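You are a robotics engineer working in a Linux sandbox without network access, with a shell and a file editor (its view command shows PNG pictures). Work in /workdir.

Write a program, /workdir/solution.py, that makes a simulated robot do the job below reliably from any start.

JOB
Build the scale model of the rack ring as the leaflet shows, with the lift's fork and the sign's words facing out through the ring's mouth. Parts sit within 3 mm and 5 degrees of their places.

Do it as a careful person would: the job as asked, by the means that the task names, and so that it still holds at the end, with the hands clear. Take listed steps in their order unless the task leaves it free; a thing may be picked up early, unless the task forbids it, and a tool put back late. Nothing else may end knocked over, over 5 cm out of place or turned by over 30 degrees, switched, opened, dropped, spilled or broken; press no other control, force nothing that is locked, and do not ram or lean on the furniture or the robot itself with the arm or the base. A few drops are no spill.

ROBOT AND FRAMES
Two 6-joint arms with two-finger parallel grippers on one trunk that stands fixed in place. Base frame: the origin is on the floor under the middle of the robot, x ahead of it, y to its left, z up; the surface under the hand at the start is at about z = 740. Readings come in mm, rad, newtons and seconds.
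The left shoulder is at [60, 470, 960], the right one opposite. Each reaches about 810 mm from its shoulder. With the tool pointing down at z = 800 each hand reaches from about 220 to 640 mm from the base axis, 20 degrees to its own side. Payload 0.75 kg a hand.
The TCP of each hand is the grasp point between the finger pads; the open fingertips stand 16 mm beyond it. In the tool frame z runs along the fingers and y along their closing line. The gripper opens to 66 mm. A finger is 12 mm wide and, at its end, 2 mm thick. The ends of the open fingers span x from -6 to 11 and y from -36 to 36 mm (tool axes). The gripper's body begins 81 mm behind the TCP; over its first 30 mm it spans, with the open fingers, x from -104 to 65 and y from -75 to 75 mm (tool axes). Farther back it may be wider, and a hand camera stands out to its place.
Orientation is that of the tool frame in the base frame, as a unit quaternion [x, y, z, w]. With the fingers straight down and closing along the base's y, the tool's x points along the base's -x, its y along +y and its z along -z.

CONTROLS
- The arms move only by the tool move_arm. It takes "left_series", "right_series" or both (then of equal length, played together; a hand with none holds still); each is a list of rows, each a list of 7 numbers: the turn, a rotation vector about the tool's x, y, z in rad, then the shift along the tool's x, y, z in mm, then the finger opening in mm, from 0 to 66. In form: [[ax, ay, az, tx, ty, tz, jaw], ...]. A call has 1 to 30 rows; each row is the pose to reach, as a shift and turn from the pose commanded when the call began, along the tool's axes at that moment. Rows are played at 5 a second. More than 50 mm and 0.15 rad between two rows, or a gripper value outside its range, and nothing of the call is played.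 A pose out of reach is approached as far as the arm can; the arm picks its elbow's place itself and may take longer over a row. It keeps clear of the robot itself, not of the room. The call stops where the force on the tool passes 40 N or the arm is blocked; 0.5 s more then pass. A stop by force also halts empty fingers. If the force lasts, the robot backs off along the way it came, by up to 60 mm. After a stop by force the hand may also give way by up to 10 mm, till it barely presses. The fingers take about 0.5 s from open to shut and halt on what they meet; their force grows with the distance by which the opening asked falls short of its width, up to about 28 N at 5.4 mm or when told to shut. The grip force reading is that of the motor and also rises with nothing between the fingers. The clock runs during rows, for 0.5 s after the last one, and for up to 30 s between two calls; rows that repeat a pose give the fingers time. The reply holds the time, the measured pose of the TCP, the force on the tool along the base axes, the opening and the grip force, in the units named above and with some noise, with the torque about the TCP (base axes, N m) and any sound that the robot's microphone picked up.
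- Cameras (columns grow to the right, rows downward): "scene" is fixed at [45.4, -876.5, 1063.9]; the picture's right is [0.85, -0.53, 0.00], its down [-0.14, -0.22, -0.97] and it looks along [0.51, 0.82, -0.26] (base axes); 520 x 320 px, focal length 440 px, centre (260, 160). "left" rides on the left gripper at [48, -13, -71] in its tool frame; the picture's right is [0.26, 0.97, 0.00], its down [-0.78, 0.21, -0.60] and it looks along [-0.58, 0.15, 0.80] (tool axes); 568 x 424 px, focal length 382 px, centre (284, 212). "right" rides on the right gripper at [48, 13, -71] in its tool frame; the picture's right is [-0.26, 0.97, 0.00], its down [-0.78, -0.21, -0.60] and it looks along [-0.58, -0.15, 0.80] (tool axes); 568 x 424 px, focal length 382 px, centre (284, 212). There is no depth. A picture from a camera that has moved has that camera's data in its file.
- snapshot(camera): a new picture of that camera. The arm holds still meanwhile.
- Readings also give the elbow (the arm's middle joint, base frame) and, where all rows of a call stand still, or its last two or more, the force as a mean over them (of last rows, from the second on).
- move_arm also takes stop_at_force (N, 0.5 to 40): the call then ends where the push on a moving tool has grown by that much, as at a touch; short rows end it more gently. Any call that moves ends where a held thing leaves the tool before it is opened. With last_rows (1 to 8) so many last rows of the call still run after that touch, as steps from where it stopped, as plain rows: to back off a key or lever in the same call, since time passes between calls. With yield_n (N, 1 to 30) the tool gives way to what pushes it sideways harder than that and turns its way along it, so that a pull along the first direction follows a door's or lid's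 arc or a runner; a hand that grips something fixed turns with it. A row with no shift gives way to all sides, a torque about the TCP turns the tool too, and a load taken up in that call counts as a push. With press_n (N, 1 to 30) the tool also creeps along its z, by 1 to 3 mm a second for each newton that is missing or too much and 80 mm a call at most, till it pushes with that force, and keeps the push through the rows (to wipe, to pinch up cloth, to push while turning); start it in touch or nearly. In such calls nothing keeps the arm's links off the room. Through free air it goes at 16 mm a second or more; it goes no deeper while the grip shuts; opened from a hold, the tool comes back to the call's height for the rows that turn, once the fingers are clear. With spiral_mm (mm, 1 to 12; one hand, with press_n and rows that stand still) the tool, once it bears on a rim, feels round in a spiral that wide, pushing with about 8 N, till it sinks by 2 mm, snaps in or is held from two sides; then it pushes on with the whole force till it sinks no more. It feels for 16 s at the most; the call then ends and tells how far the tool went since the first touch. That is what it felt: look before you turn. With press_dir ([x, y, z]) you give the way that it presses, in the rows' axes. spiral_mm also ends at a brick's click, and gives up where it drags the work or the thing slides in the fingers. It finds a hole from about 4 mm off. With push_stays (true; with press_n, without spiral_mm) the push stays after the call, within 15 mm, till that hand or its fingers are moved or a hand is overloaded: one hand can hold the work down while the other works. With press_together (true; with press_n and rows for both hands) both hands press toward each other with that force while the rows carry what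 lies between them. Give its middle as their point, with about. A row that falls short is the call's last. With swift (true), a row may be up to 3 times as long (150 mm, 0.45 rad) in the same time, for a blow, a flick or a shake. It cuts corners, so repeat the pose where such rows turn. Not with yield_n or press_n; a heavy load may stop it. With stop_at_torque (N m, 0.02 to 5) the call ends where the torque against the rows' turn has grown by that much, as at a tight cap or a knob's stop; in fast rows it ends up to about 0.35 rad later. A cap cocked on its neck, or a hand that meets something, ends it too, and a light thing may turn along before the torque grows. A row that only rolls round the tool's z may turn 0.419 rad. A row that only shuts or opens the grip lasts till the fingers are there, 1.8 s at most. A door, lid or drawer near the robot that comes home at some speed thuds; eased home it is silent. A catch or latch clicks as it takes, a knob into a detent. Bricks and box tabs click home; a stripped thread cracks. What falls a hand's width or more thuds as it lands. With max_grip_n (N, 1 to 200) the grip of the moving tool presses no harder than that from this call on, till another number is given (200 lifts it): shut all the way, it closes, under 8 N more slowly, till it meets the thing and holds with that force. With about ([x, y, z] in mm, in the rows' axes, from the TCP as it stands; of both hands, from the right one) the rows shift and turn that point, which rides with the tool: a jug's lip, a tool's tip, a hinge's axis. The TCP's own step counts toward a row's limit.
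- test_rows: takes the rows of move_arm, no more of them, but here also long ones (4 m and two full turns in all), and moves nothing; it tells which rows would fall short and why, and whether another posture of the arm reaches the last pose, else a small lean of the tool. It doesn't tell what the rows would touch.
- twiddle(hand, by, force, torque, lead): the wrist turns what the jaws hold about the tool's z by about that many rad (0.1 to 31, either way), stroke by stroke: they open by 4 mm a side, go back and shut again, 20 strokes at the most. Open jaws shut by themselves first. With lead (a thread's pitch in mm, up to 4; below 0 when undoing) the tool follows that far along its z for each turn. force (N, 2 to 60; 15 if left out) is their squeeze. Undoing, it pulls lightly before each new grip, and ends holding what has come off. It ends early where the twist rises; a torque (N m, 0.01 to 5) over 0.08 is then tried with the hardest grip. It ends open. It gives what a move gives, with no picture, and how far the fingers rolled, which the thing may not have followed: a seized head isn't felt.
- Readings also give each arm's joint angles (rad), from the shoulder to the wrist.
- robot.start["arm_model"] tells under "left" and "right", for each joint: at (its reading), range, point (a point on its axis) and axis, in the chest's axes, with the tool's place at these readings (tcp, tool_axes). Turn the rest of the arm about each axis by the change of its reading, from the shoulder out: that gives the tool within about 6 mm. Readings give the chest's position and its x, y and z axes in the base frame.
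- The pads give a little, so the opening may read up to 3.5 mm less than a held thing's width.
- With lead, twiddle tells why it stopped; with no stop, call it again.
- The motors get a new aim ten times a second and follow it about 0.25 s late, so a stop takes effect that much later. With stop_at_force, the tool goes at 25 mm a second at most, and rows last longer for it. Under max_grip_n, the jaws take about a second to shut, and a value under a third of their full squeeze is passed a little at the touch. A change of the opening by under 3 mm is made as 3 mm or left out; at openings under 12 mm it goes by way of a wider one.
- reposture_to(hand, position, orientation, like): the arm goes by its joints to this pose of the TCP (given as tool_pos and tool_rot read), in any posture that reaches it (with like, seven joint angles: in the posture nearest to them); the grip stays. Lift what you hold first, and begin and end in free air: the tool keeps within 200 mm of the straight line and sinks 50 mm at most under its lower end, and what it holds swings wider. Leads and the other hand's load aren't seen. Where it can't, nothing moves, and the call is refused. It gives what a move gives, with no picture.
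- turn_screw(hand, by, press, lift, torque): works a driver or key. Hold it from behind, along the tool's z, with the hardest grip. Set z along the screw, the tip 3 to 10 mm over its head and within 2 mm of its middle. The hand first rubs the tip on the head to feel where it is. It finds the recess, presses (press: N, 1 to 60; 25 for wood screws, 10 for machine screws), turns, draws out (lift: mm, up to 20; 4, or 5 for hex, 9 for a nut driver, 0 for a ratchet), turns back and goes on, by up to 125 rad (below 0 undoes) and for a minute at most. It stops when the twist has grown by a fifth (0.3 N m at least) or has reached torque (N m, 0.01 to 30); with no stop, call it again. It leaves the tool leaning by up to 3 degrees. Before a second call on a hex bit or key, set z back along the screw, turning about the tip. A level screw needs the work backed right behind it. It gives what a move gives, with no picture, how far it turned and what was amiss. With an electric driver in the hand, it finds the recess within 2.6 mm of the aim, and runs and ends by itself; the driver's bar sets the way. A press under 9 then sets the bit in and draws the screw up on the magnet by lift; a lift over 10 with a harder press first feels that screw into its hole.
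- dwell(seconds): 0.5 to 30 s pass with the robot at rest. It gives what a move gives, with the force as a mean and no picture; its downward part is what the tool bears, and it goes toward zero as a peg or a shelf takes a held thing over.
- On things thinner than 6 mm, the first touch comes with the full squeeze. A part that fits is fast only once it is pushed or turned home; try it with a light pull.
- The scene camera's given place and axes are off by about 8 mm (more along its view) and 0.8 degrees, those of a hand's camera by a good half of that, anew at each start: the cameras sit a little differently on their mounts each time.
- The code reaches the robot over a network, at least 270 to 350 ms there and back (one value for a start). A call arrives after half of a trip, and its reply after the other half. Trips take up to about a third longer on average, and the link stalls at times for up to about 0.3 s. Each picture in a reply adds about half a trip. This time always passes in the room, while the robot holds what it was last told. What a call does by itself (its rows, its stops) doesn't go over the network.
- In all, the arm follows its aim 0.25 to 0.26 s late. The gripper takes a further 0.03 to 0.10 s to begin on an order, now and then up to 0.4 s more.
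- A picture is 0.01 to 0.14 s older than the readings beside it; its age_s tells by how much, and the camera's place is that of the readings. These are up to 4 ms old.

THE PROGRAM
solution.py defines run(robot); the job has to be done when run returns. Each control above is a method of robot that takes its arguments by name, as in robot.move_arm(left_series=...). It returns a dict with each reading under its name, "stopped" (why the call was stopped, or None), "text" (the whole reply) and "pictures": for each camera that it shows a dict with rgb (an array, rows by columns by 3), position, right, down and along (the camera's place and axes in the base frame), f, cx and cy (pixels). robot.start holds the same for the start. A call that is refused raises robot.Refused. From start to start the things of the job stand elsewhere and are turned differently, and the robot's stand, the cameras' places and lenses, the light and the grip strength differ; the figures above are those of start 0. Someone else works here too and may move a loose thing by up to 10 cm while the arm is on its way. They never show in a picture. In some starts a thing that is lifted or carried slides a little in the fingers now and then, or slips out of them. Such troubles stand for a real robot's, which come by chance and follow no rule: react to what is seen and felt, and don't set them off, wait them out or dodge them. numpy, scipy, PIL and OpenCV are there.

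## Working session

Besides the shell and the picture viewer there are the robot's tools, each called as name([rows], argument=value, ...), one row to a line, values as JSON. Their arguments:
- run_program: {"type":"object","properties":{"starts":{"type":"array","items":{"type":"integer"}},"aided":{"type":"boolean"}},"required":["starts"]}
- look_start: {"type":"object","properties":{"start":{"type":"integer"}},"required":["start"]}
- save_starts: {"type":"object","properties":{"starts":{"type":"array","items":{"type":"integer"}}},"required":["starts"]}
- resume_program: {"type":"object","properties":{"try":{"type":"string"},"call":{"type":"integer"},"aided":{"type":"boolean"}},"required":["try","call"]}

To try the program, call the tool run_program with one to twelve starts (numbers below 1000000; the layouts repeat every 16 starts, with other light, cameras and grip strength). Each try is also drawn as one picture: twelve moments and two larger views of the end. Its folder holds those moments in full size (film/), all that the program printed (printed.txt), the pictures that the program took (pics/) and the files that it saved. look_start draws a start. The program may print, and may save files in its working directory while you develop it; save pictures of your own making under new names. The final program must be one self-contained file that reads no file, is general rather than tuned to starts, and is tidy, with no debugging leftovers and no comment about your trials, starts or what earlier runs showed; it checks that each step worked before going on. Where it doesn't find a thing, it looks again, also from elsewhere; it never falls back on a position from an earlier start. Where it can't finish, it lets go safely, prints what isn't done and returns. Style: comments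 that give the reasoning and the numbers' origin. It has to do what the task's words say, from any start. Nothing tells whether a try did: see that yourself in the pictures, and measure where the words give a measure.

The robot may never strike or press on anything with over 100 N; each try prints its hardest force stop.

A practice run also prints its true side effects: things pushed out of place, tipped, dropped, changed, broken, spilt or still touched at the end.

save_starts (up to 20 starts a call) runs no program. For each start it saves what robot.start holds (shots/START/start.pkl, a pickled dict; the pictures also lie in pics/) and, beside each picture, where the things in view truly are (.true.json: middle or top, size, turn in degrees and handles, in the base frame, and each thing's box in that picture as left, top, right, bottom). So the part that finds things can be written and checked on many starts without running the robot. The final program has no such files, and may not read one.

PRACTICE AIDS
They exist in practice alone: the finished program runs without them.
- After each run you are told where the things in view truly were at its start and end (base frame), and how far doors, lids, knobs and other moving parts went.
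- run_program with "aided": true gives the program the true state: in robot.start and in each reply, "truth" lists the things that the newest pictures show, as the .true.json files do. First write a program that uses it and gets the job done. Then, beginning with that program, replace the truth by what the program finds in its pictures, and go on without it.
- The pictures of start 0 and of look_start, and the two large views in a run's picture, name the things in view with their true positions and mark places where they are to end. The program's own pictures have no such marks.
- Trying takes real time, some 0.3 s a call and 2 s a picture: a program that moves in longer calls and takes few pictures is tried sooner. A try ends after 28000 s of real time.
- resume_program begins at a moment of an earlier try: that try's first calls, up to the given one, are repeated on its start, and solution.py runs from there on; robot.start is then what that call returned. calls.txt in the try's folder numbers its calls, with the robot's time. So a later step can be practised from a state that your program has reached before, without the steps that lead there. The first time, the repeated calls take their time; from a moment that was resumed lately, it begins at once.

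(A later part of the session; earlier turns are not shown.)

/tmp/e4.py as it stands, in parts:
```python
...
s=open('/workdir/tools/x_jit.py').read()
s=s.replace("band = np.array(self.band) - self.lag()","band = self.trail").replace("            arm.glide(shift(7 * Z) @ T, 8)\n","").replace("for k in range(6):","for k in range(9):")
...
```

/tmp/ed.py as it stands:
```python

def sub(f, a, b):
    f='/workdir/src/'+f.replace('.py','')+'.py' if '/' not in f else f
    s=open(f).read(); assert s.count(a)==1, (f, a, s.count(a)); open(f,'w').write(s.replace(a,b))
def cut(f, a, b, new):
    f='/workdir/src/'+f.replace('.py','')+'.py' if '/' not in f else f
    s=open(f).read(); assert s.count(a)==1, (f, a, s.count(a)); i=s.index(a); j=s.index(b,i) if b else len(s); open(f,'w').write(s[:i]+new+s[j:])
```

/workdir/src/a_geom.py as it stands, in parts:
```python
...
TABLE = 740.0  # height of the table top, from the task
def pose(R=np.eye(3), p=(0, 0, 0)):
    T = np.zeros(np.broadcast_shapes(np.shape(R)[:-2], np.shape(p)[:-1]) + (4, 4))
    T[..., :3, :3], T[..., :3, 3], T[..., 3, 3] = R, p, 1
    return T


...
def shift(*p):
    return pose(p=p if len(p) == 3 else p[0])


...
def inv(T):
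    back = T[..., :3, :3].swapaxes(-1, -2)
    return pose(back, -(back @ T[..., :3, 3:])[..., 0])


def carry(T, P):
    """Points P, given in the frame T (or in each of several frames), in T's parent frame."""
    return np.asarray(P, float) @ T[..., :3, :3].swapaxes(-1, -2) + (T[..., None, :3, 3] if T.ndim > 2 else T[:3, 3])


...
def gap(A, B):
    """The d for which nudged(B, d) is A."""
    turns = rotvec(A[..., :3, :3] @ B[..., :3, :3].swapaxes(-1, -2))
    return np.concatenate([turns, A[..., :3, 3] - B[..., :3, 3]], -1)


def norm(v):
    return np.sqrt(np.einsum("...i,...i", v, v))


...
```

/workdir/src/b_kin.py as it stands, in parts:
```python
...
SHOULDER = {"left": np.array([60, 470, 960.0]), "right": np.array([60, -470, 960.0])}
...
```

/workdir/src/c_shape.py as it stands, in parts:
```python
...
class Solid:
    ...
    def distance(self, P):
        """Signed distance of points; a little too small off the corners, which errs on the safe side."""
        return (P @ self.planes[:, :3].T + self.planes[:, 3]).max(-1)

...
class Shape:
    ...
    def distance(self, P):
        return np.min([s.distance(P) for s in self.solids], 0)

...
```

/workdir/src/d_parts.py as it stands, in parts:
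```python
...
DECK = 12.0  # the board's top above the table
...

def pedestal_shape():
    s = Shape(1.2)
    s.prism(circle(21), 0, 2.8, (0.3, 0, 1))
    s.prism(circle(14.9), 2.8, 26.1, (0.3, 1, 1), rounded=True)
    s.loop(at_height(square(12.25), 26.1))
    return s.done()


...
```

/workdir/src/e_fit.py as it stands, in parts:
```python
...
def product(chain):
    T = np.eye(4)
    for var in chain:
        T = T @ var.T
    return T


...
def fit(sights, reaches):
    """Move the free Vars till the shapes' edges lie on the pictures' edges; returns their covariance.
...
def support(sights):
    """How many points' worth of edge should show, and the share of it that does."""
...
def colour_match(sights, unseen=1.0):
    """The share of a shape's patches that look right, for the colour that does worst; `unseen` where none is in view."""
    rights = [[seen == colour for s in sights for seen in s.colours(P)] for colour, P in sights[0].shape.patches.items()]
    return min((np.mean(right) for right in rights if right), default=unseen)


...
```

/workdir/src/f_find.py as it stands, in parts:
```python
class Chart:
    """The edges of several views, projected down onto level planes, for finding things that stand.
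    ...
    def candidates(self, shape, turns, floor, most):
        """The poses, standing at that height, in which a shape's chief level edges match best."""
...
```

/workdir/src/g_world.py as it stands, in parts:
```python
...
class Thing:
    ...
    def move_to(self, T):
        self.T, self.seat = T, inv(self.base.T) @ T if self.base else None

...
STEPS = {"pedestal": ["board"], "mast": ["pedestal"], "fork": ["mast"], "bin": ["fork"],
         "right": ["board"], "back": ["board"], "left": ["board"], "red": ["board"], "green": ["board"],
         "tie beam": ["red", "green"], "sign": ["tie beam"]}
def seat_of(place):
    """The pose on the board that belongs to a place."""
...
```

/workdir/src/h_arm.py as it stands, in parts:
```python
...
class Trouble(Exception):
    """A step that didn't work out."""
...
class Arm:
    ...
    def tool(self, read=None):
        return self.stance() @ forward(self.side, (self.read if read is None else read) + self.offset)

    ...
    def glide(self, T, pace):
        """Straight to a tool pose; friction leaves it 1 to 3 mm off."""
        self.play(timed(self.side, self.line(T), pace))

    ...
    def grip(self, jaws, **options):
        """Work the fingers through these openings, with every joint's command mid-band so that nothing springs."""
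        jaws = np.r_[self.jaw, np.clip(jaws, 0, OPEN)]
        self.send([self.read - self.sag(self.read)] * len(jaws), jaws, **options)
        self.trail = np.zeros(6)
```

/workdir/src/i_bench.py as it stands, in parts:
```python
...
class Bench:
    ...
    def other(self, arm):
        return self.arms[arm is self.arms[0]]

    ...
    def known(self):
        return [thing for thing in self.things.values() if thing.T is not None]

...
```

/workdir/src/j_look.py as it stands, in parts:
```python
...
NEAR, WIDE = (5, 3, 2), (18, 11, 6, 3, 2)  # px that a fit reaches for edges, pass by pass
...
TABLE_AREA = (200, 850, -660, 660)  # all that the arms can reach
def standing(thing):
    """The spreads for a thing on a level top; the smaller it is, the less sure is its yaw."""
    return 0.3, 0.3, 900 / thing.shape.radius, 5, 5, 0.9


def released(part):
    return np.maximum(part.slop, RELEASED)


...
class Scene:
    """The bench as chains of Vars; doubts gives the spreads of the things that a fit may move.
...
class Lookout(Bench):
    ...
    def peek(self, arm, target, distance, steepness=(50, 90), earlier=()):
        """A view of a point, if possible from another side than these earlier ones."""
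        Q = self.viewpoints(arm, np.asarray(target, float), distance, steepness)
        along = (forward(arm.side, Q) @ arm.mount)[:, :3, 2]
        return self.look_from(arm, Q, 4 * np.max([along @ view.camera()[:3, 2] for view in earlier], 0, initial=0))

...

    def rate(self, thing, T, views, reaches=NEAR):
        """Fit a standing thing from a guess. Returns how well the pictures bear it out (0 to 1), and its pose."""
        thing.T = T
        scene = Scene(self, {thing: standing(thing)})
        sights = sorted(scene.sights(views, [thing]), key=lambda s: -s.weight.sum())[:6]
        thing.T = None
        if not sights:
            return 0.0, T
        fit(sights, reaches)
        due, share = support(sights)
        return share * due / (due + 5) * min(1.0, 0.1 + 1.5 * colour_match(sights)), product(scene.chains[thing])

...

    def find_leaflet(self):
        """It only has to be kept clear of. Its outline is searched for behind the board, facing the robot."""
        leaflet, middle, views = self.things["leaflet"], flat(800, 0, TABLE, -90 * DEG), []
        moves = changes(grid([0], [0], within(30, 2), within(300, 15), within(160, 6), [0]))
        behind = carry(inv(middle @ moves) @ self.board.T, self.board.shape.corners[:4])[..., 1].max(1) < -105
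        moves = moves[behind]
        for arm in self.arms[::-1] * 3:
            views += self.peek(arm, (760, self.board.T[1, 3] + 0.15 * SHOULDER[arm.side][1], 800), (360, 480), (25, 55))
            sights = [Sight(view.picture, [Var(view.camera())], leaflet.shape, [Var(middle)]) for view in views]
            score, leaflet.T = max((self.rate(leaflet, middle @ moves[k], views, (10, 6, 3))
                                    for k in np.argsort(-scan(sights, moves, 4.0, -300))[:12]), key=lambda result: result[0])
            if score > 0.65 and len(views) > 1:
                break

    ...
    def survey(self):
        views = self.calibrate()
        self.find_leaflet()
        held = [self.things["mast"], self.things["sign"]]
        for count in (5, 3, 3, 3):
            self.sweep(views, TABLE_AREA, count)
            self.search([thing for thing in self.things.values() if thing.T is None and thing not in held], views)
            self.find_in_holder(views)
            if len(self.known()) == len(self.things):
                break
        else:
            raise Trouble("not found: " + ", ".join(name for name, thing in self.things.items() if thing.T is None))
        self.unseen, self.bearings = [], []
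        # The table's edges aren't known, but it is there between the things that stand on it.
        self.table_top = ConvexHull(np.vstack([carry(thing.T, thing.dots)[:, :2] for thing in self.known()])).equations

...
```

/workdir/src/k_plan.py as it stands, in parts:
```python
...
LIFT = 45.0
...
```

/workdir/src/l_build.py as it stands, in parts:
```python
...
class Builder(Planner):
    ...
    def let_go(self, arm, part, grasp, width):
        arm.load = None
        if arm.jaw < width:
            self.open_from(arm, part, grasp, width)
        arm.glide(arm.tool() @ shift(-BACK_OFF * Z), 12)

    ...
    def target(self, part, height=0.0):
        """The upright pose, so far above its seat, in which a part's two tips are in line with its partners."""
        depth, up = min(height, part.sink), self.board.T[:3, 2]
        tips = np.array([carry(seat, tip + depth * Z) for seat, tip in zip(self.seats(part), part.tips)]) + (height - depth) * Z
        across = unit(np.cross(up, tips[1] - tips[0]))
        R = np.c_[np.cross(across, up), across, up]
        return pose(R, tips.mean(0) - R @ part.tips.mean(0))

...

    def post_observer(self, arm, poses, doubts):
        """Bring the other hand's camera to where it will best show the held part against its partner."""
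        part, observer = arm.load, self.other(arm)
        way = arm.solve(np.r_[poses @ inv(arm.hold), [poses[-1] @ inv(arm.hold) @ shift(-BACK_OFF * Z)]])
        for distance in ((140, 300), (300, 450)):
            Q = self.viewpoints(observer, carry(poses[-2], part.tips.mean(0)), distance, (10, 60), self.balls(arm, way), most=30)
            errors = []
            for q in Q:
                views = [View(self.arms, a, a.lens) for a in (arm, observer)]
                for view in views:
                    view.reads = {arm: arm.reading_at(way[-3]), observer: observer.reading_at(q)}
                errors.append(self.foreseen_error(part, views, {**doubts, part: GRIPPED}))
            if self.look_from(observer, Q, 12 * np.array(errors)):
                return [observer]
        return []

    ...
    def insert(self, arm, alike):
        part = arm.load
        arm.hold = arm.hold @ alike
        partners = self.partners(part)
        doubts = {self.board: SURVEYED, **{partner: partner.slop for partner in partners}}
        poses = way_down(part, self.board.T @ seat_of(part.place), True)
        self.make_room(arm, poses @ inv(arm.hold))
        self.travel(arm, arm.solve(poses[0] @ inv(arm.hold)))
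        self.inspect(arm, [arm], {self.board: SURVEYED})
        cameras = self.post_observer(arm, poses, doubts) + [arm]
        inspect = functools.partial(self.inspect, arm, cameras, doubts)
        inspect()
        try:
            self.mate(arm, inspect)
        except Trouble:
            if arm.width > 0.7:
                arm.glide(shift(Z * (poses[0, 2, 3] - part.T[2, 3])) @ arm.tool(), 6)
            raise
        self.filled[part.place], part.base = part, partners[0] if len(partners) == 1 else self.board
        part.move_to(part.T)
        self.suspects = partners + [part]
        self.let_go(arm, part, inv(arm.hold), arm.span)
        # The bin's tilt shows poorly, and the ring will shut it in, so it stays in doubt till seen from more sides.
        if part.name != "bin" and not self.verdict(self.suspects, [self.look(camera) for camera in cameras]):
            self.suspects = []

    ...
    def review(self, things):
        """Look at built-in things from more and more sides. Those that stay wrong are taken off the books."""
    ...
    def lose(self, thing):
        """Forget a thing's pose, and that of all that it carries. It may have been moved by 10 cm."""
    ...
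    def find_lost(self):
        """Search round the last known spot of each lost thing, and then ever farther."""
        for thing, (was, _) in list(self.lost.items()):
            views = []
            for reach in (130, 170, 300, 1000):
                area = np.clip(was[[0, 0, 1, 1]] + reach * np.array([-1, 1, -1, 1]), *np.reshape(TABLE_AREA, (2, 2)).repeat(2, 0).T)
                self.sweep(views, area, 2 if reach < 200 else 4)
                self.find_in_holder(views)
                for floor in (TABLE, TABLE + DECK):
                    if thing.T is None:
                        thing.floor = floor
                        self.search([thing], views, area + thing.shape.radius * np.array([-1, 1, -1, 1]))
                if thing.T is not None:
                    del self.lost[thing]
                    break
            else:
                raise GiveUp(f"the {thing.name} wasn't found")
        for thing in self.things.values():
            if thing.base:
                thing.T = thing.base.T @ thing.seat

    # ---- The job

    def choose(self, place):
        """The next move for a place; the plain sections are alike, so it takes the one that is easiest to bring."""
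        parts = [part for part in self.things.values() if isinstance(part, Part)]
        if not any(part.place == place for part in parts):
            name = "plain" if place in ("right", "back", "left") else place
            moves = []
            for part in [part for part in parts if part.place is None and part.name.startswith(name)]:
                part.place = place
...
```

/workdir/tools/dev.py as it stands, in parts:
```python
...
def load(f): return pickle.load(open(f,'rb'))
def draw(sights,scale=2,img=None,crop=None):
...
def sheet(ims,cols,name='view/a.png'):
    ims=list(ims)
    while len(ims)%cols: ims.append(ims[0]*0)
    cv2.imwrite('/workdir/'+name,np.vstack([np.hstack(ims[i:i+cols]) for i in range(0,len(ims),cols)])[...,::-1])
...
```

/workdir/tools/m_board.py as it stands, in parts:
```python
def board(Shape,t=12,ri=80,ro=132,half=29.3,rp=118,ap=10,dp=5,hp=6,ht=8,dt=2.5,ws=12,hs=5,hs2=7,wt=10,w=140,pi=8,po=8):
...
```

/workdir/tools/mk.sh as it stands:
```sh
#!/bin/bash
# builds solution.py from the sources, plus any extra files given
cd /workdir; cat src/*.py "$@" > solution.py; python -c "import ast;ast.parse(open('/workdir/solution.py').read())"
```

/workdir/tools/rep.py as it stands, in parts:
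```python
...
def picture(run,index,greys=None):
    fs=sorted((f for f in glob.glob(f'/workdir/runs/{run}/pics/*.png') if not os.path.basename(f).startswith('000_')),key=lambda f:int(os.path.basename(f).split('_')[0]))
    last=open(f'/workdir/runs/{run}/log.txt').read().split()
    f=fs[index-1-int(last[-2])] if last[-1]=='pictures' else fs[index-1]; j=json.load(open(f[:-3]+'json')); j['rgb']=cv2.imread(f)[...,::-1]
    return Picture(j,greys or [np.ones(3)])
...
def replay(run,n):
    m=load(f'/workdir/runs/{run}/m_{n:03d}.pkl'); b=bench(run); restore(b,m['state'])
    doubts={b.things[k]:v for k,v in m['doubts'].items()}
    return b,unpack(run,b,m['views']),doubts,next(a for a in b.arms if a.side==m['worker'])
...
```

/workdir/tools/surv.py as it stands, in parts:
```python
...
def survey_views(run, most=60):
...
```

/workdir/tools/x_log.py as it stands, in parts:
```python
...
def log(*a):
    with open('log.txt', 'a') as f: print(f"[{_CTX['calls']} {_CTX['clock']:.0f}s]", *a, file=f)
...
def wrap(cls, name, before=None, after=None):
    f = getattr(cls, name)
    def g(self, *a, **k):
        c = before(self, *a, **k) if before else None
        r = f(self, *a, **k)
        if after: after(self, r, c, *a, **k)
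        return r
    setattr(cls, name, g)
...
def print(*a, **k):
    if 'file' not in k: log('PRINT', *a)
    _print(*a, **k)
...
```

```bash
cd /workdir; cp -r src keep/src_076; cat > /tmp/p1.py <<'EOF'
exec(open('/tmp/ed.py').read())
cut('j_look', '    def rate(self, thing, T, views, reaches=NEAR):', '    def find_leaflet(self):', '''    def rate(self, thing, T, views, reaches=NEAR, base=None):
        """Fit a thing that stands, or sits on a base, from a guess. Returns how well the pictures bear it out, and its pose."""
        thing.base = base
        thing.move_to(T)
        scene = Scene(self, {thing: released(thing) if base else standing(thing)})
        sights = sorted(scene.sights(views, [thing]), key=lambda s: -s.weight.sum())[:6]
        thing.T = thing.base = None
        if not sights:
            return 0.0, T
        fit(sights, reaches)
        due, share = support(sights)
        return share * due / (due + 5) * min(1.0, 0.1 + 1.5 * colour_match(sights)), product(scene.chains[thing])

    def best_of(self, thing, guesses, views, base=None):
        """The best rating among these guesses, and its pose if it is good. True fits rate 0.63 to 0.85, chance ones up to 0.6."""
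        rated = [(0.0, None)]
        for T in guesses:
            rated.append(self.rate(thing, T, views, base=base))
            if rated[-1][0] > 0.74:
                break
        score, T = max(rated, key=lambda result: result[0])
        if 0.45 < score < 0.63:  # worth a closer look
            arm = min(self.arms, key=lambda arm: (bool(arm.load), norm(SHOULDER[arm.side] - T[:3, 3])))
            views += self.peek(arm, carry(T, thing.shape.centre), (200, 320), (45, 80))
            score, T = self.rate(thing, T, views, base=base)
        return score, T if score > 0.58 else None

    def search(self, thing, chart, views):
        """The rating and the pose of a thing that stands on its floor, anywhere in the chart where nothing else is."""
        guesses = [T for T in chart.candidates(thing.outline, thing.turns, thing.floor, 14)
                   if all(other.shape.distance(carry(inv(other.T) @ T, thing.shape.centre)) > 6 for other in self.known())]
        return self.best_of(thing, guesses, views)

''')
sub('j_look', '''            self.search([thing for thing in self.things.values() if thing.T is None and thing not in held], views)
''', '''            chart = Chart(views, TABLE_AREA, 1.5)
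            for thing in sorted(self.things.values(), key=lambda thing: -thing.shape.radius):  # a small shape may fit a detail of a large one
                if thing.T is None and thing not in held:
                    thing.T = self.search(thing, chart, views)[1]
''')
sub('l_build', '''        self.filled[part.place], part.base = part, partners[0] if len(partners) == 1 else self.board
        part.move_to(part.T)
        self.suspects = partners + [part]
        self.let_go(''', '''        self.book(part, part.T)
        self.let_go(''')
sub('l_build', '''    def post_observer(self''', '''    def base_for(self, part):
        partners = self.partners(part)
        return partners[0] if len(partners) == 1 else self.board

    def book(self, part, T):
        """Take a part as built in, but as in doubt till a look bears that out."""
        self.filled[part.place], part.base = part, self.base_for(part)
        part.move_to(T)
        self.suspects = self.partners(part) + [part]

    def post_observer(self''')
sub('l_build', '''                for floor in (TABLE, TABLE + DECK):
                    if thing.T is None:
                        thing.floor = floor
                        self.search([thing], views, area + thing.shape.radius * np.array([-1, 1, -1, 1]))
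''', '''                if thing.T is None:
                    self.find_again(thing, Chart(views, area + thing.shape.radius * np.array([-1, 1, -1, 1]), 1.5), views)
''')
sub('l_build', '''    # ---- The job
''', '''    def find_again(self, thing, chart, views):
        """It may stand on the table or the board. A part may also have dropped into its place, or be caught on the way."""
        found = [(*self.search(thing, chart, views), thing.floor) for thing.floor in (TABLE, TABLE + DECK)]
        score, T, thing.floor = max(found, key=lambda result: result[0])
        if thing.place in STEPS and all(self.filled.get(name) in self.known() for name in STEPS[thing.place]):
            guesses = [self.target(thing, height) for height in np.linspace(0, thing.sink, 2 + int(thing.sink / 8))]
            seat_score, seated = self.best_of(thing, guesses, views, self.base_for(thing))
            if seated is not None and seat_score > score - 0.03:  # a section on its pegs is found both ways
                return self.book(thing, seated)
        thing.T = T

    # ---- The job
''')
sub('l_build', '''                arm.load = None
        self.find_lost()
''', '''                arm.load = None
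                arm.glide(shift(LIFT * Z) @ arm.tool(), 9)  # it may have landed right under the fingers
        self.find_lost()
''')
EOF
python /tmp/p1.py; sed -i 's/^        found = \[(\*self.search(thing, chart, views), thing.floor) for thing.floor in (TABLE, TABLE + DECK)\]/        found = []\n        for floor in (TABLE, TABLE + DECK):\n            thing.floor = floor\n            found.append((*self.search(thing, chart, views), floor))/' src/l_build.py; diff -r keep/src_076 src | grep -c .; grep -n "def candidates" -A32 src/f_find.py; cat /tmp/t109.py | head -30
```

```text
104
31:    def candidates(self, shape, turns, floor, most):
32-        """The poses, standing at that height, in which a shape's chief level edges match best."""
33-        chief = (np.abs(shape.step[:, 2]) < 1e-6) & (shape.weight == 1)
34-        P, step = (shape.P[chief] - shape.centre * [1, 1, 0]), shape.step[chief]
35-        best, best_yaw = np.full(self.size, -1, np.float32), np.zeros(self.size)
36-        steps = int(0.8 * np.pi * norm(P[:, :2]).max() / self.cell / turns) + 2
37-        for yaw in np.linspace(0, 2 * np.pi / turns, steps, endpoint=False):
38-            spectrum, R = 0, rot(Z * yaw)[:2, :2]
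39-            for z in np.unique(P[:, 2].round()):
40-                at = P[:, 2].round() == z
41-                mask = splat(P[at, :2] @ R.T / self.cell, step[at, :2] @ R.T, 1.0, self.size)
42-                spectrum = spectrum + self.level(floor + z) * fft.fft2(mask).conj()
43-            score = fft.ifft2(spectrum).real
44-            best_yaw[score > best] = yaw
45-            best = np.maximum(best, score)
46-        peaks = np.argwhere(best == cv2.dilate(best, np.ones((7, 7))))
47-        peaks = peaks[np.argsort(-best[tuple(peaks.T)])[:most]]
48-        return [flat(*(self.origin + self.cell * at), floor, best_yaw[tuple(at)]) @ shift(shape.centre * [-1, -1, 0])
49-                for at in peaks]
50-
51-
52-def splat(points, steps, strength, size):
53-    """Short pieces of edge summed into cells (which wrap round), each by its length and twice its angle."""
54-    cells = np.zeros(size, np.complex64)
55-    values = strength * (steps[:, 0] + 1j * steps[:, 1]) ** 2 / np.maximum(norm(steps), 1e-9)
56-    np.add.at(cells, tuple((np.rint(points).astype(int) % size).T), values.astype(np.complex64))
57-    return cells
58-
59-
exec(open('/workdir/tools/surv.py').read())
run=sys.argv[1]
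b,views,it=calibrated(run)
print([np.median(unit(np.array(a.greys)),0)*3**.5 for a in b.arms],[len(a.greys) for a in b.arms])
views+=list(itertools.islice(it,12))
b.peek=lambda *a,**k: []
b.things['leaflet'].T=None
b.search([t for t in b.things.values() if t.T is None and t.name not in('mast','sign','leaflet')],views)
for t in b.things.values():
    if t.T is not None:
        T=t.T; s,_=b.rate(t,T,views); t.T=T; print(t.name,carry(T,t.shape.centre).round(0),round(s,2))
    else: print(t.name,None)
```

```bash
cd /workdir; export OMP_NUM_THREADS=1 OPENBLAS_NUM_THREADS=1; cat > /tmp/t120.py <<'EOF'
exec(open('/workdir/tools/surv.py').read())
run='076_start263'
allv=list(survey_views(run,63))
b,views,doubts,w=replay(run,8)
print([v.name for v in allv][38:48])
p=b.things['pedestal']; w.load=None; b.lose(p)
b.peek=lambda *a,**k: []
k=next(i for i,v in enumerate(allv) if int(v.name.split('_')[0])>152) if int(allv[-1].name.split('_')[0])>100 else 39
vs=allv[k:k+4]; print([v.name for v in vs])
for v in vs: v.widths={a:66 for a in b.arms}
was=b.lost[p][0]; area=was[[0,0,1,1]]+150*np.array([-1,1,-1,1])
bo=Lookout.best_of
def spy(self,*a,**k):
    r=bo(self,*a,**k); print('best',round(r[0],2),None if r[1] is None else r[1][:3,3]); return r
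Lookout.best_of=spy
t=time.time(); b.find_again(p,Chart(vs,area,1.5),vs); print(time.time()-t, p.T, list(b.filled), [s.name for s in b.suspects])
EOF
python /tmp/t120.py
```

```text
['177_right.png', '188_right.png', '191_right.png', '196_left.png', '199_left.png', '204_right.png', '207_right.png', '211_left.png', '215_left.png', '219_right.png']
['154_left.png', '156_right.png', '175_left.png', '177_right.png']
best 0.0 None
best 0.32 None
best 0.13 None
1.6433186531066895 None ['board'] []
```

```bash
cd /workdir; export OMP_NUM_THREADS=1 OPENBLAS_NUM_THREADS=1; python - <<'EOF'
import re
s=open('/tmp/t120.py').read()
s=re.sub(r"k=next.*\n","sent=[s for s in load(f'/workdir/runs/{run}/sent.pkl') if s[2]=='look'][::2]; k=sum(s[0]<150 for s in sent); print(k,len(sent))\n",s)
s+='''
ims=[]
p.base=None; p.T=b.board.T@seat_of('pedestal')
ss=Scene(b,{}).sights(vs,[p])
for v in vs:
    own=[s for s in ss if s.view is v]; ims.append(draw(own,1.2) if own else cv2.resize(v.picture.rgb,None,fx=1.2,fy=1.2))
sheet(ims,2,'view/a.png')
'''
open('/tmp/t120.py','w').write(s)
EOF
python /tmp/t120.py; ls runs/076_start263/pics/*.png | wc -l
```

```text
['177_right.png', '188_right.png', '191_right.png', '196_left.png', '199_left.png', '204_right.png', '207_right.png', '211_left.png', '215_left.png', '219_right.png']
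39 63
['188_right.png', '191_right.png', '196_left.png', '199_left.png']
best 0.0 None
best 0.2 None
best 0.82 [537.69  38.3  751.78]
2.9010348320007324 [[ -0.03   1.    -0.01 537.69]
 [ -1.    -0.03  -0.    38.3 ]
 [ -0.     0.01   1.   751.78]
 [  0.     0.     0.     1.  ]] ['board', 'pedestal'] ['pedestal']
66
```

```bash
cd /workdir; cat > /tmp/e20.py <<'EOF'

# ---- experiment: let parts go early over their seats, to test the recovery
import random
_X = dict(done=set(), mating=False, when=0)
def _drop(arm):
    part = arm.load; _X['done'].add(part.place); _X['mating'] = False; _CTX['in'] = False; _CTX['aim'] = None
    log('INJECT drop', part.name, gap(inv(_X['b'].board.T) @ part.T, seat_of(part.place)) * _U)
    w = min(arm.span + 10, 66); arm.grip([w, w, w, w]); arm.width = 0
    raise Trouble('test drop')
def _mate0(self, arm, inspect):
    _X['b'] = self; part = arm.load
    _X['mating'] = part.place not in _X['done']; _X['when'] = _X['rng'].choice([0, 0, 1, 2])
    if _X['mating'] and isinstance(part, Section) and _X['rng'].random() < 0.35:
        arm.glide(self.target(part, 15) @ shift(0, 22, 0) @ inv(arm.hold), 8); _drop(arm)
wrap(Builder, 'mate', _mate0, lambda self, r, c, *a: _X.update(mating=False))
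wrap(Arm, 'creep', lambda self, *a: _drop(self) if _X['mating'] and self.load and _CTX['creeps'] == _X['when'] else None)
wrap(Lookout, 'best_of', after=lambda self, r, c, thing, guesses, views, base=None: log('  BEST', thing.name, 'seat' if base else thing.floor, '%.2f' % r[0], None if r[1] is None else r[1][:3, 3]))
Builder.approve = lambda self: self.review([p for p in self.filled.values() if p is not self.board])
_run2 = run
def run(robot):
    seed = int(abs(sum(robot.start['left_tool_pos']) * 10 + sum(robot.start['right_tool_pos']) * 10)); _X['rng'] = random.Random(seed)
    keep = ('pedestal', 'mast', 'fork', 'bin') if _X['rng'].random() < 0.5 else ('red', 'green', 'tie beam', 'sign')
    for k in list(STEPS):
        if k not in keep: del STEPS[k]
    _run2(robot)
EOF
tools/mk.sh tools/x_log.py /tmp/e20.py
```

```text
(no output)
```

run_program(starts=[200,201,202,203,204,205,206,207])

```text
start 200: the program ran to its end; ended at 468 s after 200 calls; force stops 0; side effects: none; picture: runs/077_start200/film.png
truly, at the start (base frame, mm): model board middle [487.0, -18.0, 750.0], turned -92.0 degrees; red footed rack section middle [545.0, 445.0, 800.0], turned -159.0 degrees; rack section middle [397.0, 240.0, 794.0], turned -106.0 degrees; rack section middle [546.0, 252.0, 794.0], turned -110.0 degrees; rack section middle [735.0, 231.0, 794.0], turned -93.0 degrees; green footed rack section middle [564.0, -516.0, 800.0], turned 2.0 degrees; model pedestal middle [540.0, -376.0, 753.0], turned 26.0 degrees; model lift mast middle [557.0, -230.0, 788.0], turned -90.0 degrees; model lift fork middle [383.0, -385.0, 749.0], turned -76.0 degrees; model bin middle [484.0, -275.0, 748.0], turned -5.0 degrees; model tie beam middle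 [674.0, -448.0, 744.0], turned 93.0 degrees; model sign middle [619.0, -230.0, 760.0], turned -90.0 degrees; leaflet middle [819.0, -73.0, 873.0], turned -87.0 degrees
truly, at the end (base frame, mm): model board middle [487.0, -18.0, 750.0], turned -92.0 degrees; red footed rack section middle [397.0, 152.0, 768.0], turned 24.0 degrees; rack section middle [391.0, 247.0, 794.0], turned -117.0 degrees; rack section middle [546.0, 252.0, 794.0], turned -110.0 degrees; rack section middle [735.0, 231.0, 794.0], turned -93.0 degrees; green footed rack section middle [564.0, -516.0, 800.0], turned 2.0 degrees; model pedestal middle [540.0, -376.0, 753.0], turned 26.0 degrees; model lift mast middle [557.0, -230.0, 788.0], turned -90.0 degrees; model lift fork middle [383.0, -385.0, 749.0], turned -76.0 degrees; model bin middle [484.0, -275.0, 748.0], turned -5.0 degrees; model tie beam middle [674.0, -448.0, 744.0], turned 93.0 degrees; model sign middle [619.0, -230.0, 760.0], turned -90.0 degrees
Trouble: test drop.
Gave up: the red-footed rack section wasn't found. Not done: red, green, tie beam, sign.

start 201: the program ran to its end; ended at 853 s after 424 calls; force stops 0; side effects: none; picture: runs/077_start201/film.png
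truly, at the start (base frame, mm): model board middle [443.0, -12.0, 750.0], turned -90.0 degrees; red footed rack section middle [324.0, 468.0, 800.0], turned -155.0 degrees; rack section middle [269.0, 215.0, 794.0], turned 133.0 degrees; rack section middle [387.0, 261.0, 794.0], turned -93.0 degrees; rack section middle [534.0, 312.0, 794.0], turned -72.0 degrees; green footed rack section middle [573.0, -426.0, 800.0], turned 59.0 degrees; model pedestal middle [320.0, -291.0, 753.0], turned 176.0 degrees; model lift mast middle [457.0, -230.0, 788.0], turned -90.0 degrees; model lift fork middle [608.0, -295.0, 749.0], turned 145.0 degrees; model bin middle [311.0, -198.0, 748.0], turned -121.0 degrees; model tie beam middle [367.0, -445.0, 744.0], turned 71.0 degrees; model sign middle [519.0, -230.0, 760.0], turned -90.0 degrees; leaflet middle [705.0, 24.0, 873.0], turned -92.0 degrees
truly, at the end (base frame, mm): model board middle [443.0, -12.0, 750.0], turned -90.0 degrees; red footed rack section middle [394.0, 75.0, 812.0], turned 30.0 degrees; rack section middle [269.0, 215.0, 794.0], turned 133.0 degrees; rack section middle [387.0, 261.0, 794.0], turned -93.0 degrees; rack section middle [534.0, 312.0, 794.0], turned -72.0 degrees; green footed rack section middle [393.0, -99.0, 812.0], turned 149.0 degrees; model pedestal middle [320.0, -291.0, 753.0], turned 176.0 degrees; model lift mast middle [457.0, -230.0, 788.0], turned -90.0 degrees; model lift fork middle [608.0, -295.0, 749.0], turned 145.0 degrees; model bin middle [311.0, -198.0, 748.0], turned -121.0 degrees; model tie beam middle [364.0, -12.0, 864.0], turned 90.0 degrees; model sign middle [364.0, -12.0, 878.0], turned -90.0 degrees
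Trouble: test drop.
Trouble: test drop.
Trouble: test drop.
Trouble: test drop.
The sign isn't in its place.
The model is built.

start 202: the program ran to its end; ended at 508 s after 215 calls; force stops 0; side effects: none; picture: runs/077_start202/film.png
truly, at the start (base frame, mm): model board middle [510.0, -50.0, 750.0], turned -90.0 degrees; red footed rack section middle [394.0, 338.0, 800.0], turned -94.0 degrees; rack section middle [342.0, 188.0, 794.0], turned -31.0 degrees; rack section middle [603.0, 372.0, 794.0], turned -84.0 degrees; rack section middle [537.0, 224.0, 794.0], turned -154.0 degrees; green footed rack section middle [674.0, -399.0, 800.0], turned 44.0 degrees; model pedestal middle [353.0, -330.0, 753.0], turned 113.0 degrees; model lift mast middle [557.0, -280.0, 788.0], turned -90.0 degrees; model lift fork middle [390.0, -250.0, 749.0], turned -130.0 degrees; model bin middle [462.0, -281.0, 748.0], turned -153.0 degrees; model tie beam middle [439.0, -461.0, 744.0], turned 78.0 degrees; model sign middle [619.0, -280.0, 760.0], turned -90.0 degrees
truly, at the end (base frame, mm): model board middle [510.0, -50.0, 750.0], turned -90.0 degrees; red footed rack section middle [470.0, 34.0, 817.0], turned 47.0 degrees; rack section middle [342.0, 188.0, 794.0], turned -31.0 degrees; rack section middle [603.0, 372.0, 794.0], turned -84.0 degrees; rack section middle [537.0, 224.0, 794.0], turned -154.0 degrees; green footed rack section middle [674.0, -399.0, 800.0], turned 44.0 degrees; model pedestal middle [353.0, -330.0, 753.0], turned 113.0 degrees; model lift mast middle [557.0, -280.0, 788.0], turned -90.0 degrees; model lift fork middle [390.0, -250.0, 749.0], turned -130.0 degrees; model bin middle [462.0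, -281.0, 748.0], turned -153.0 degrees; model tie beam middle [439.0, -461.0, 744.0], turned 78.0 degrees; model sign middle [619.0, -280.0, 760.0], turned -90.0 degrees
Trouble: test drop.
Gave up: the red-footed rack section wasn't found. Not done: red, green, tie beam, sign.

start 203: the program ran to its end; ended at 861 s after 433 calls; force stops 0; side effects: none; picture: runs/077_start203/film.png
truly, at the start (base frame, mm): model board middle [439.0, 6.0, 750.0], turned -85.0 degrees; red footed rack section middle [620.0, 352.0, 800.0], turned 61.0 degrees; rack section middle [291.0, 262.0, 794.0], turned -93.0 degrees; rack section middle [329.0, 414.0, 794.0], turned -13.0 degrees; rack section middle [443.0, 275.0, 794.0], turned -2.0 degrees; green footed rack section middle [474.0, -411.0, 800.0], turned -96.0 degrees; model pedestal middle [375.0, -191.0, 753.0], turned 155.0 degrees; model lift mast middle [457.0, -230.0, 788.0], turned -90.0 degrees; model lift fork middle [651.0, -395.0, 749.0], turned -150.0 degrees; model bin middle [296.0, -255.0, 748.0], turned -154.0 degrees; model tie beam middle [332.0, -461.0, 744.0], turned -41.0 degrees; model sign middle [519.0, -230.0, 760.0], turned -90.0 degrees; leaflet middle [708.0, -85.0, 873.0], turned -90.0 degrees
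truly, at the end (base frame, mm): model board middle [439.0, 6.0, 750.0], turned -85.0 degrees; red footed rack section middle [620.0, 352.0, 800.0], turned 61.0 degrees; rack section middle [291.0, 262.0, 794.0], turned -93.0 degrees; rack section middle [329.0, 414.0, 794.0], turned -13.0 degrees; rack section middle [443.0, 275.0, 794.0], turned -2.0 degrees; green footed rack section middle [474.0, -411.0, 800.0], turned -96.0 degrees; model pedestal middle [440.0, 6.0, 765.0], turned -176.0 degrees; model lift mast middle [438.0, 6.0, 807.0], turned -86.0 degrees; model lift fork middle [416.0, 5.0, 809.0], turned -86.0 degrees; model bin middle [401.0, 4.0, 809.0], turned -86.0 degrees; model tie beam middle [332.0, -461.0, 744.0], turned -41.0 degrees; model sign middle [519.0, -230.0, 760.0], turned -90.0 degrees
Trouble: test drop.
Trouble: test drop.
Trouble: test drop.
The fork isn't in its place.
Trouble: test drop.
The model is built.

start 204: the program ran to its end; ended at 958 s after 458 calls; force stops 0; side effects: none; picture: runs/077_start204/film.png
truly, at the start (base frame, mm): model board middle [481.0, -101.0, 750.0], turned -96.0 degrees; red footed rack section middle [482.0, 314.0, 800.0], turned 138.0 degrees; rack section middle [379.0, 168.0, 794.0], turned -67.0 degrees; rack section middle [496.0, 162.0, 794.0], turned -88.0 degrees; rack section middle [640.0, 167.0, 794.0], turned 93.0 degrees; green footed rack section middle [704.0, -437.0, 800.0], turned -106.0 degrees; model pedestal middle [352.0, -317.0, 753.0], turned 64.0 degrees; model lift mast middle [557.0, -330.0, 788.0], turned -90.0 degrees; model lift fork middle [565.0, -447.0, 749.0], turned -160.0 degrees; model bin middle [429.0, -346.0, 748.0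], turned 125.0 degrees; model tie beam middle [558.0, -539.0, 744.0], turned -9.0 degrees; model sign middle [619.0, -330.0, 760.0], turned -90.0 degrees
truly, at the end (base frame, mm): model board middle [481.0, -101.0, 750.0], turned -96.0 degrees; red footed rack section middle [440.0, -10.0, 812.0], turned 23.0 degrees; rack section middle [379.0, 168.0, 794.0], turned -67.0 degrees; rack section middle [496.0, 162.0, 794.0], turned -88.0 degrees; rack section middle [640.0, 167.0, 794.0], turned 93.0 degrees; green footed rack section middle [422.0, -182.0, 812.0], turned 143.0 degrees; model pedestal middle [352.0, -317.0, 753.0], turned 64.0 degrees; model lift mast middle [557.0, -330.0, 788.0], turned -90.0 degrees; model lift fork middle [565.0, -447.0, 749.0], turned -160.0 degrees; model bin middle [429.0, -346.0, 748.0], turned 125.0 degrees; model tie beam middle [388.0, -91.0, 871.0], turned 84.0 degrees; model sign middle [619.0, -330.0, 760.0], turned -90.0 degrees
Trouble: test drop.
Trouble: test drop.
Trouble: test drop.
Gave up: the tie beam wasn't found. Not done: tie beam, sign.

start 205: the program ran to its end; ended at 581 s after 267 calls; force stops 0; side effects: none; picture: runs/077_start205/film.png
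truly, at the start (base frame, mm): model board middle [453.0, -14.0, 750.0], turned -95.0 degrees; red footed rack section middle [436.0, 440.0, 800.0], turned -163.0 degrees; rack section middle [302.0, 361.0, 794.0], turned 68.0 degrees; rack section middle [416.0, 271.0, 794.0], turned -97.0 degrees; rack section middle [557.0, 229.0, 794.0], turned 22.0 degrees; green footed rack section middle [640.0, -381.0, 800.0], turned -35.0 degrees; model pedestal middle [446.0, -289.0, 753.0], turned 169.0 degrees; model lift mast middle [507.0, -230.0, 788.0], turned -90.0 degrees; model lift fork middle [362.0, -205.0, 749.0], turned 111.0 degrees; model bin middle [264.0, -94.0, 748.0], turned 177.0 degrees; model tie beam middle [374.0, -419.0, 744.0], turned -88.0 degrees; model sign middle [569.0, -230.0, 760.0], turned -90.0 degrees
truly, at the end (base frame, mm): model board middle [453.0, -14.0, 750.0], turned -95.0 degrees; red footed rack section middle [410.0, 77.0, 812.0], turned 26.0 degrees; rack section middle [302.0, 361.0, 794.0], turned 68.0 degrees; rack section middle [416.0, 271.0, 794.0], turned -97.0 degrees; rack section middle [557.0, 229.0, 794.0], turned 22.0 degrees; green footed rack section middle [376.0, -129.0, 817.0], turned 146.0 degrees; model pedestal middle [446.0, -289.0, 753.0], turned 169.0 degrees; model lift mast middle [507.0, -230.0, 788.0], turned -90.0 degrees; model lift fork middle [362.0, -205.0, 749.0], turned 111.0 degrees; model bin middle [264.0, -94.0, 748.0], turned 177.0 degrees; model tie beam middle [374.0, -419.0, 744.0], turned -88.0 degrees
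Trouble: test drop.
Trouble: test drop.
Gave up: the green-footed rack section wasn't found. Not done: green, tie beam, sign.

start 206: the program ran to its end; ended at 530 s after 227 calls; force stops 0; side effects: none; picture: runs/077_start206/film.png
truly, at the start (base frame, mm): model board middle [522.0, -103.0, 750.0], turned -93.0 degrees; red footed rack section middle [531.0, 318.0, 800.0], turned -155.0 degrees; rack section middle [399.0, 131.0, 794.0], turned 120.0 degrees; rack section middle [520.0, 159.0, 794.0], turned -107.0 degrees; rack section middle [652.0, 232.0, 794.0], turned -90.0 degrees; green footed rack section middle [663.0, -535.0, 800.0], turned -14.0 degrees; model pedestal middle [357.0, -353.0, 753.0], turned -57.0 degrees; model lift mast middle [557.0, -330.0, 788.0], turned -90.0 degrees; model lift fork middle [723.0, -445.0, 749.0], turned -2.0 degrees; model bin middle [493.0, -315.0, 748.0], turned 3.0 degrees; model tie beam middle [487.0, -552.0, 744.0], turned -89.0 degrees; model sign middle [619.0, -330.0, 760.0], turned -90.0 degrees
truly, at the end (base frame, mm): model board middle [522.0, -103.0, 750.0], turned -93.0 degrees; red footed rack section middle [447.0, 47.0, 814.0], turned 27.0 degrees; rack section middle [398.0, 134.0, 794.0], turned 119.0 degrees; rack section middle [520.0, 159.0, 794.0], turned -107.0 degrees; rack section middle [652.0, 232.0, 794.0], turned -90.0 degrees; green footed rack section middle [663.0, -535.0, 800.0], turned -14.0 degrees; model pedestal middle [357.0, -353.0, 753.0], turned -57.0 degrees; model lift mast middle [557.0, -330.0, 788.0], turned -90.0 degrees; model lift fork middle [723.0, -445.0, 749.0], turned -2.0 degrees; model bin middle [493.0,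 -315.0, 748.0], turned 3.0 degrees; model tie beam middle [487.0, -552.0, 744.0], turned -89.0 degrees; model sign middle [619.0, -330.0, 760.0], turned -90.0 degrees
Trouble: test drop.
Gave up: the red-footed rack section wasn't found. Not done: red, green, tie beam, sign.

start 207: the program ran to its end; ended at 466 s after 197 calls; force stops 0; side effects: none; picture: runs/077_start207/film.png
truly, at the start (base frame, mm): model board middle [435.0, 97.0, 750.0], turned -89.0 degrees; red footed rack section middle [485.0, 559.0, 800.0], turned -50.0 degrees; rack section middle [429.0, 349.0, 794.0], turned -19.0 degrees; rack section middle [334.0, 507.0, 794.0], turned -112.0 degrees; rack section middle [585.0, 330.0, 794.0], turned -174.0 degrees; green footed rack section middle [463.0, -420.0, 800.0], turned 95.0 degrees; model pedestal middle [461.0, -218.0, 753.0], turned 29.0 degrees; model lift mast middle [507.0, -130.0, 788.0], turned -90.0 degrees; model lift fork middle [298.0, -133.0, 749.0], turned -144.0 degrees; model bin middle [434.0, -117.0, 748.0], turned 65.0 degrees; model tie beam middle [370.0, -150.0, 744.0], turned 85.0 degrees; model sign middle [569.0, -130.0, 760.0], turned -90.0 degrees; leaflet middle [761.0, -37.0, 873.0], turned -110.0 degrees
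truly, at the end (base frame, mm): model board middle [435.0, 97.0, 750.0], turned -89.0 degrees; red footed rack section middle [324.0, 279.0, 767.0], turned 31.0 degrees; rack section middle [429.0, 349.0, 794.0], turned -19.0 degrees; rack section middle [334.0, 507.0, 794.0], turned -112.0 degrees; rack section middle [585.0, 330.0, 794.0], turned -174.0 degrees; green footed rack section middle [463.0, -420.0, 800.0], turned 95.0 degrees; model pedestal middle [461.0, -218.0, 753.0], turned 29.0 degrees; model lift mast middle [507.0, -130.0, 788.0], turned -90.0 degrees; model lift fork middle [298.0, -133.0, 749.0], turned -144.0 degrees; model bin middle [434.0, -117.0, 748.0], turned 65.0 degrees; model tie beam middle [370.0, -150.0, 744.0], turned 85.0 degrees; model sign middle [569.0, -130.0, 760.0], turned -90.0 degrees
Trouble: test drop.
Gave up: the red-footed rack section wasn't found. Not done: red, green, tie beam, sign.
```

```bash
cd /workdir; for s in 200 201 202 203 204 205 206 207; do echo "== $s"; sed -n '/INJECT/,$p' runs/077_start$s/log.txt | grep -E "INJECT|BEST|HEARD|STOPPED|PRINT|SITS.*False" | grep -v "test drop" | cut -c1-130 | awk '!/BEST/ || n++<9 || /seat 0.[5-9]/' | head -22; done
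```

```text
== 200
[116 269s] INJECT drop red-footed rack section [  0.06   0.17   0.07 -20.08 -10.61  15.19]
[132 301s]   BEST red-footed rack section 740.0 0.10 None
[132 301s]   BEST red-footed rack section 752.0 0.19 None
[132 301s]   BEST red-footed rack section seat 0.19 None
[146 331s]   BEST red-footed rack section 740.0 0.12 None
[146 331s]   BEST red-footed rack section 752.0 0.17 None
[146 331s]   BEST red-footed rack section seat 0.17 None
[172 390s]   BEST red-footed rack section 740.0 0.02 None
[172 390s]   BEST red-footed rack section 752.0 0.16 None
[172 390s]   BEST red-footed rack section seat 0.17 None
[199 456s] PRINT Gave up: the red-footed rack section wasn't found. Not done: red, green, tie beam, sign.
== 201
[129 300s] INJECT drop red-footed rack section [-0.32  0.43  0.7  -0.32 -0.13 11.71]
[148 337s]   BEST red-footed rack section 740.0 0.76 [396.12  70.61 749.94]
[148 337s]   BEST red-footed rack section 752.0 0.76 [396.48  70.61 752.24]
[148 337s]   BEST red-footed rack section seat 0.77 [396.48  70.56 752.32]
[193 412s] INJECT drop green-footed rack section [-0.1  -0.22  0.1  -0.73 -0.47 15.5 ]
[212 452s]   BEST green-footed rack section 740.0 0.75 [ 394.58 -103.91  749.08]
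[212 452s]   BEST green-footed rack section 752.0 0.76 [ 394.06 -103.92  752.69]
[212 452s]   BEST green-footed rack section seat 0.76 [ 393.9  -103.81  752.94]
[259 550s] INJECT drop tie beam [ 0.15  0.29  0.29 -1.34 -1.08 21.04]
[275 600s]   BEST tie beam 740.0 0.33 None
[275 600s]   BEST tie beam 752.0 0.27 None
[275 600s]   BEST tie beam seat 0.83 [365.73 -15.65 860.17]
[324 680s] INJECT drop sign [ 0.23  0.18  0.21 -0.38  0.32 15.62]
[340 710s]   BEST sign seat 0.79 [365.06 -15.6  860.85]
[346 720s] SITS sign False [-3.44 -0.39 -0.61  1.76 -0.58  2.05]
[352 734s] SITS sign False [-4.71  0.11  0.13 -0.3   0.8   0.19]
[359 750s] SITS sign False [-4.54  0.09  0.04 -0.32  0.89  0.17]
[359 750s] PRINT The sign isn't in its place.
[422 841s] PRINT The model is built.
== 202
[131 302s] INJECT drop red-footed rack section [-0.06 -0.17  0.04 -0.01  0.3  16.28]
[147 348s]   BEST red-footed rack section 740.0 0.34 None
[147 348s]   BEST red-footed rack section 752.0 0.36 None
[147 348s]   BEST red-footed rack section seat 0.28 None
[161 378s]   BEST red-footed rack section 740.0 0.41 None
[161 378s]   BEST red-footed rack section 752.0 0.37 None
[161 378s]   BEST red-footed rack section seat 0.34 None
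[188 439s]   BEST red-footed rack section 740.0 0.04 None
[188 439s]   BEST red-footed rack section 752.0 0.39 None
[188 439s]   BEST red-footed rack section seat 0.33 None
[214 494s] PRINT Gave up: the red-footed rack section wasn't found. Not done: red, green, tie beam, sign.
== 203
[125 268s] INJECT drop pedestal [-0.25 -0.6  -0.44  0.71  1.55 13.84]
[141 302s]   BEST pedestal 740.0 0.00 None
[141 302s]   BEST pedestal 752.0 0.16 None
[141 302s]   BEST pedestal seat 0.79 [436.88   3.33 752.32]
[189 379s] INJECT drop mast [ 0.05 -0.02  0.45  0.    0.56 19.67]
[205 410s]   BEST mast 740.0 0.40 None
[205 410s]   BEST mast 752.0 0.43 None
[208 418s]   BEST mast seat 0.65 [437.     3.26 763.29]
[257 527s] INJECT drop fork [-0.42  0.08  0.32  1.29  1.16 54.72]
[273 558s]   BEST fork 740.0 0.00 None
[273 558s]   BEST fork 752.0 0.24 None
[276 565s]   BEST fork seat 0.59 [414.43   0.45 837.93]
[282 576s] SITS fork False [19.73  0.77 -0.16  0.12 -1.57 36.69]
[289 597s] SITS fork False [19.74  0.78 -0.18  0.22 -1.76 36.91]
[296 624s] SITS fork False [19.73  0.91 -0.12  0.21 -1.69 36.89]
[296 624s] PRINT The fork isn't in its place.
[403 788s] INJECT drop bin [ 0.39  0.03  0.06 -0.82 -1.22  7.84]
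[419 822s]   BEST bin seat 0.66 [398.86   1.63 800.34]
[431 843s] PRINT The model is built.
== 204
[129 310s] INJECT drop red-footed rack section [ 0.1   0.13 -0.28  1.66 -0.67 16.39]
[145 343s]   BEST red-footed rack section 740.0 0.66 [454.54 -23.91 747.68]
[145 343s]   BEST red-footed rack section 752.0 0.36 None
[145 343s]   BEST red-footed rack section seat 0.31 None
[251 528s] INJECT drop green-footed rack section [ 0.09  0.26  0.58 -1.15  0.61 14.09]
[270 566s]   BEST green-footed rack section 740.0 0.78 [ 423.97 -183.65  749.23]
[270 566s]   BEST green-footed rack section 752.0 0.76 [ 423.87 -182.83  752.53]
[270 566s]   BEST green-footed rack section seat 0.75 [ 423.84 -182.67  752.83]
[365 726s] INJECT drop tie beam [-0.38 -0.09  0.37 -0.38 -1.31 18.19]
[381 785s]   BEST tie beam 740.0 0.35 None
[381 785s]   BEST tie beam 752.0 0.39 None
[384 793s]   BEST tie beam seat 0.50 None
[456 949s] PRINT Gave up: the tie beam wasn't found. Not done: tie beam, sign.
== 205
[131 299s] INJECT drop red-footed rack section [ 0.25 -0.19  0.45  0.05  0.7  13.71]
[150 336s]   BEST red-footed rack section 740.0 0.73 [405.57  74.2  750.07]
[150 336s]   BEST red-footed rack section 752.0 0.75 [405.05  74.84 752.76]
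[150 336s]   BEST red-footed rack section seat 0.75 [404.93  75.01 752.86]
[184 399s] INJECT drop green-footed rack section [ 0.11 -0.12  0.37 19.73 -9.33 13.15]
[200 430s]   BEST green-footed rack section 740.0 0.24 None
[200 430s]   BEST green-footed rack section 752.0 0.23 None
[200 430s]   BEST green-footed rack section seat 0.14 None
[214 461s]   BEST green-footed rack section 740.0 0.17 None
[214 461s]   BEST green-footed rack section 752.0 0.08 None
[214 461s]   BEST green-footed rack section seat 0.16 None
[266 566s] PRINT Gave up: the green-footed rack section wasn't found. Not done: green, tie beam, sign.
== 206
[144 335s] INJECT drop red-footed rack section [  0.21   0.13   0.31 -19.46 -10.52  15.93]
[160 364s]   BEST red-footed rack section 740.0 0.03 None
[160 364s]   BEST red-footed rack section 752.0 0.06 None
[160 364s]   BEST red-footed rack section seat 0.07 None
[174 396s]   BEST red-footed rack section 740.0 0.04 None
[174 396s]   BEST red-footed rack section 752.0 0.08 None
[174 396s]   BEST red-footed rack section seat 0.08 None
[200 456s]   BEST red-footed rack section 740.0 0.03 None
[200 456s]   BEST red-footed rack section 752.0 0.04 None
[200 456s]   BEST red-footed rack section seat 0.08 None
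[226 516s] PRINT Gave up: the red-footed rack section wasn't found. Not done: red, green, tie beam, sign.
== 207
[114 280s] INJECT drop red-footed rack section [ -0.05  -0.02  -0.27 -18.27 -11.78  14.66]
[130 311s]   BEST red-footed rack section 740.0 0.12 None
[130 311s]   BEST red-footed rack section 752.0 0.23 None
[130 311s]   BEST red-footed rack section seat 0.18 None
[144 343s]   BEST red-footed rack section 740.0 0.12 None
[144 343s]   BEST red-footed rack section 752.0 0.16 None
[144 343s]   BEST red-footed rack section seat 0.16 None
[170 394s]   BEST red-footed rack section 740.0 0.02 None
[170 394s]   BEST red-footed rack section 752.0 0.19 None
[170 394s]   BEST red-footed rack section seat 0.19 None
[196 451s] PRINT Gave up: the red-footed rack section wasn't found. Not done: red, green, tie beam, sign.
```

```bash
cd /workdir; cat > /tmp/sh2.py <<'EOF'
import sys,glob,os,pickle,cv2,numpy as np,re
ims=[]
for run in sys.argv[1:]:
    sent=[s for s in pickle.load(open(f'runs/{run}/sent.pkl','rb')) if s[2]=='look'][::2]
    call=int(re.findall(r'\[(\d+) \d+s\] INJECT',open(f'runs/{run}/log.txt').read())[-1])
    fs=sorted((f for f in glob.glob(f'runs/{run}/pics/*.png') if not os.path.basename(f).startswith('000_')),key=lambda f:int(os.path.basename(f).split('_')[0]))
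    k=sum(s[0]<=call for s in sent)
    row=[]
    for f in (fs[k-2],fs[k],fs[k+2]):
        im=cv2.resize(cv2.imread(f),None,fx=.8,fy=.8); cv2.putText(im,run[-3:]+' '+os.path.basename(f),(5,18),0,.6,(0,255,255),2); row.append(im)
    ims.append(np.hstack(row))
cv2.imwrite('view/a.png',np.vstack(ims))
EOF
python /tmp/sh2.py 077_start202 077_start204 077_start205 077_start206
```

```text
(no output)
```

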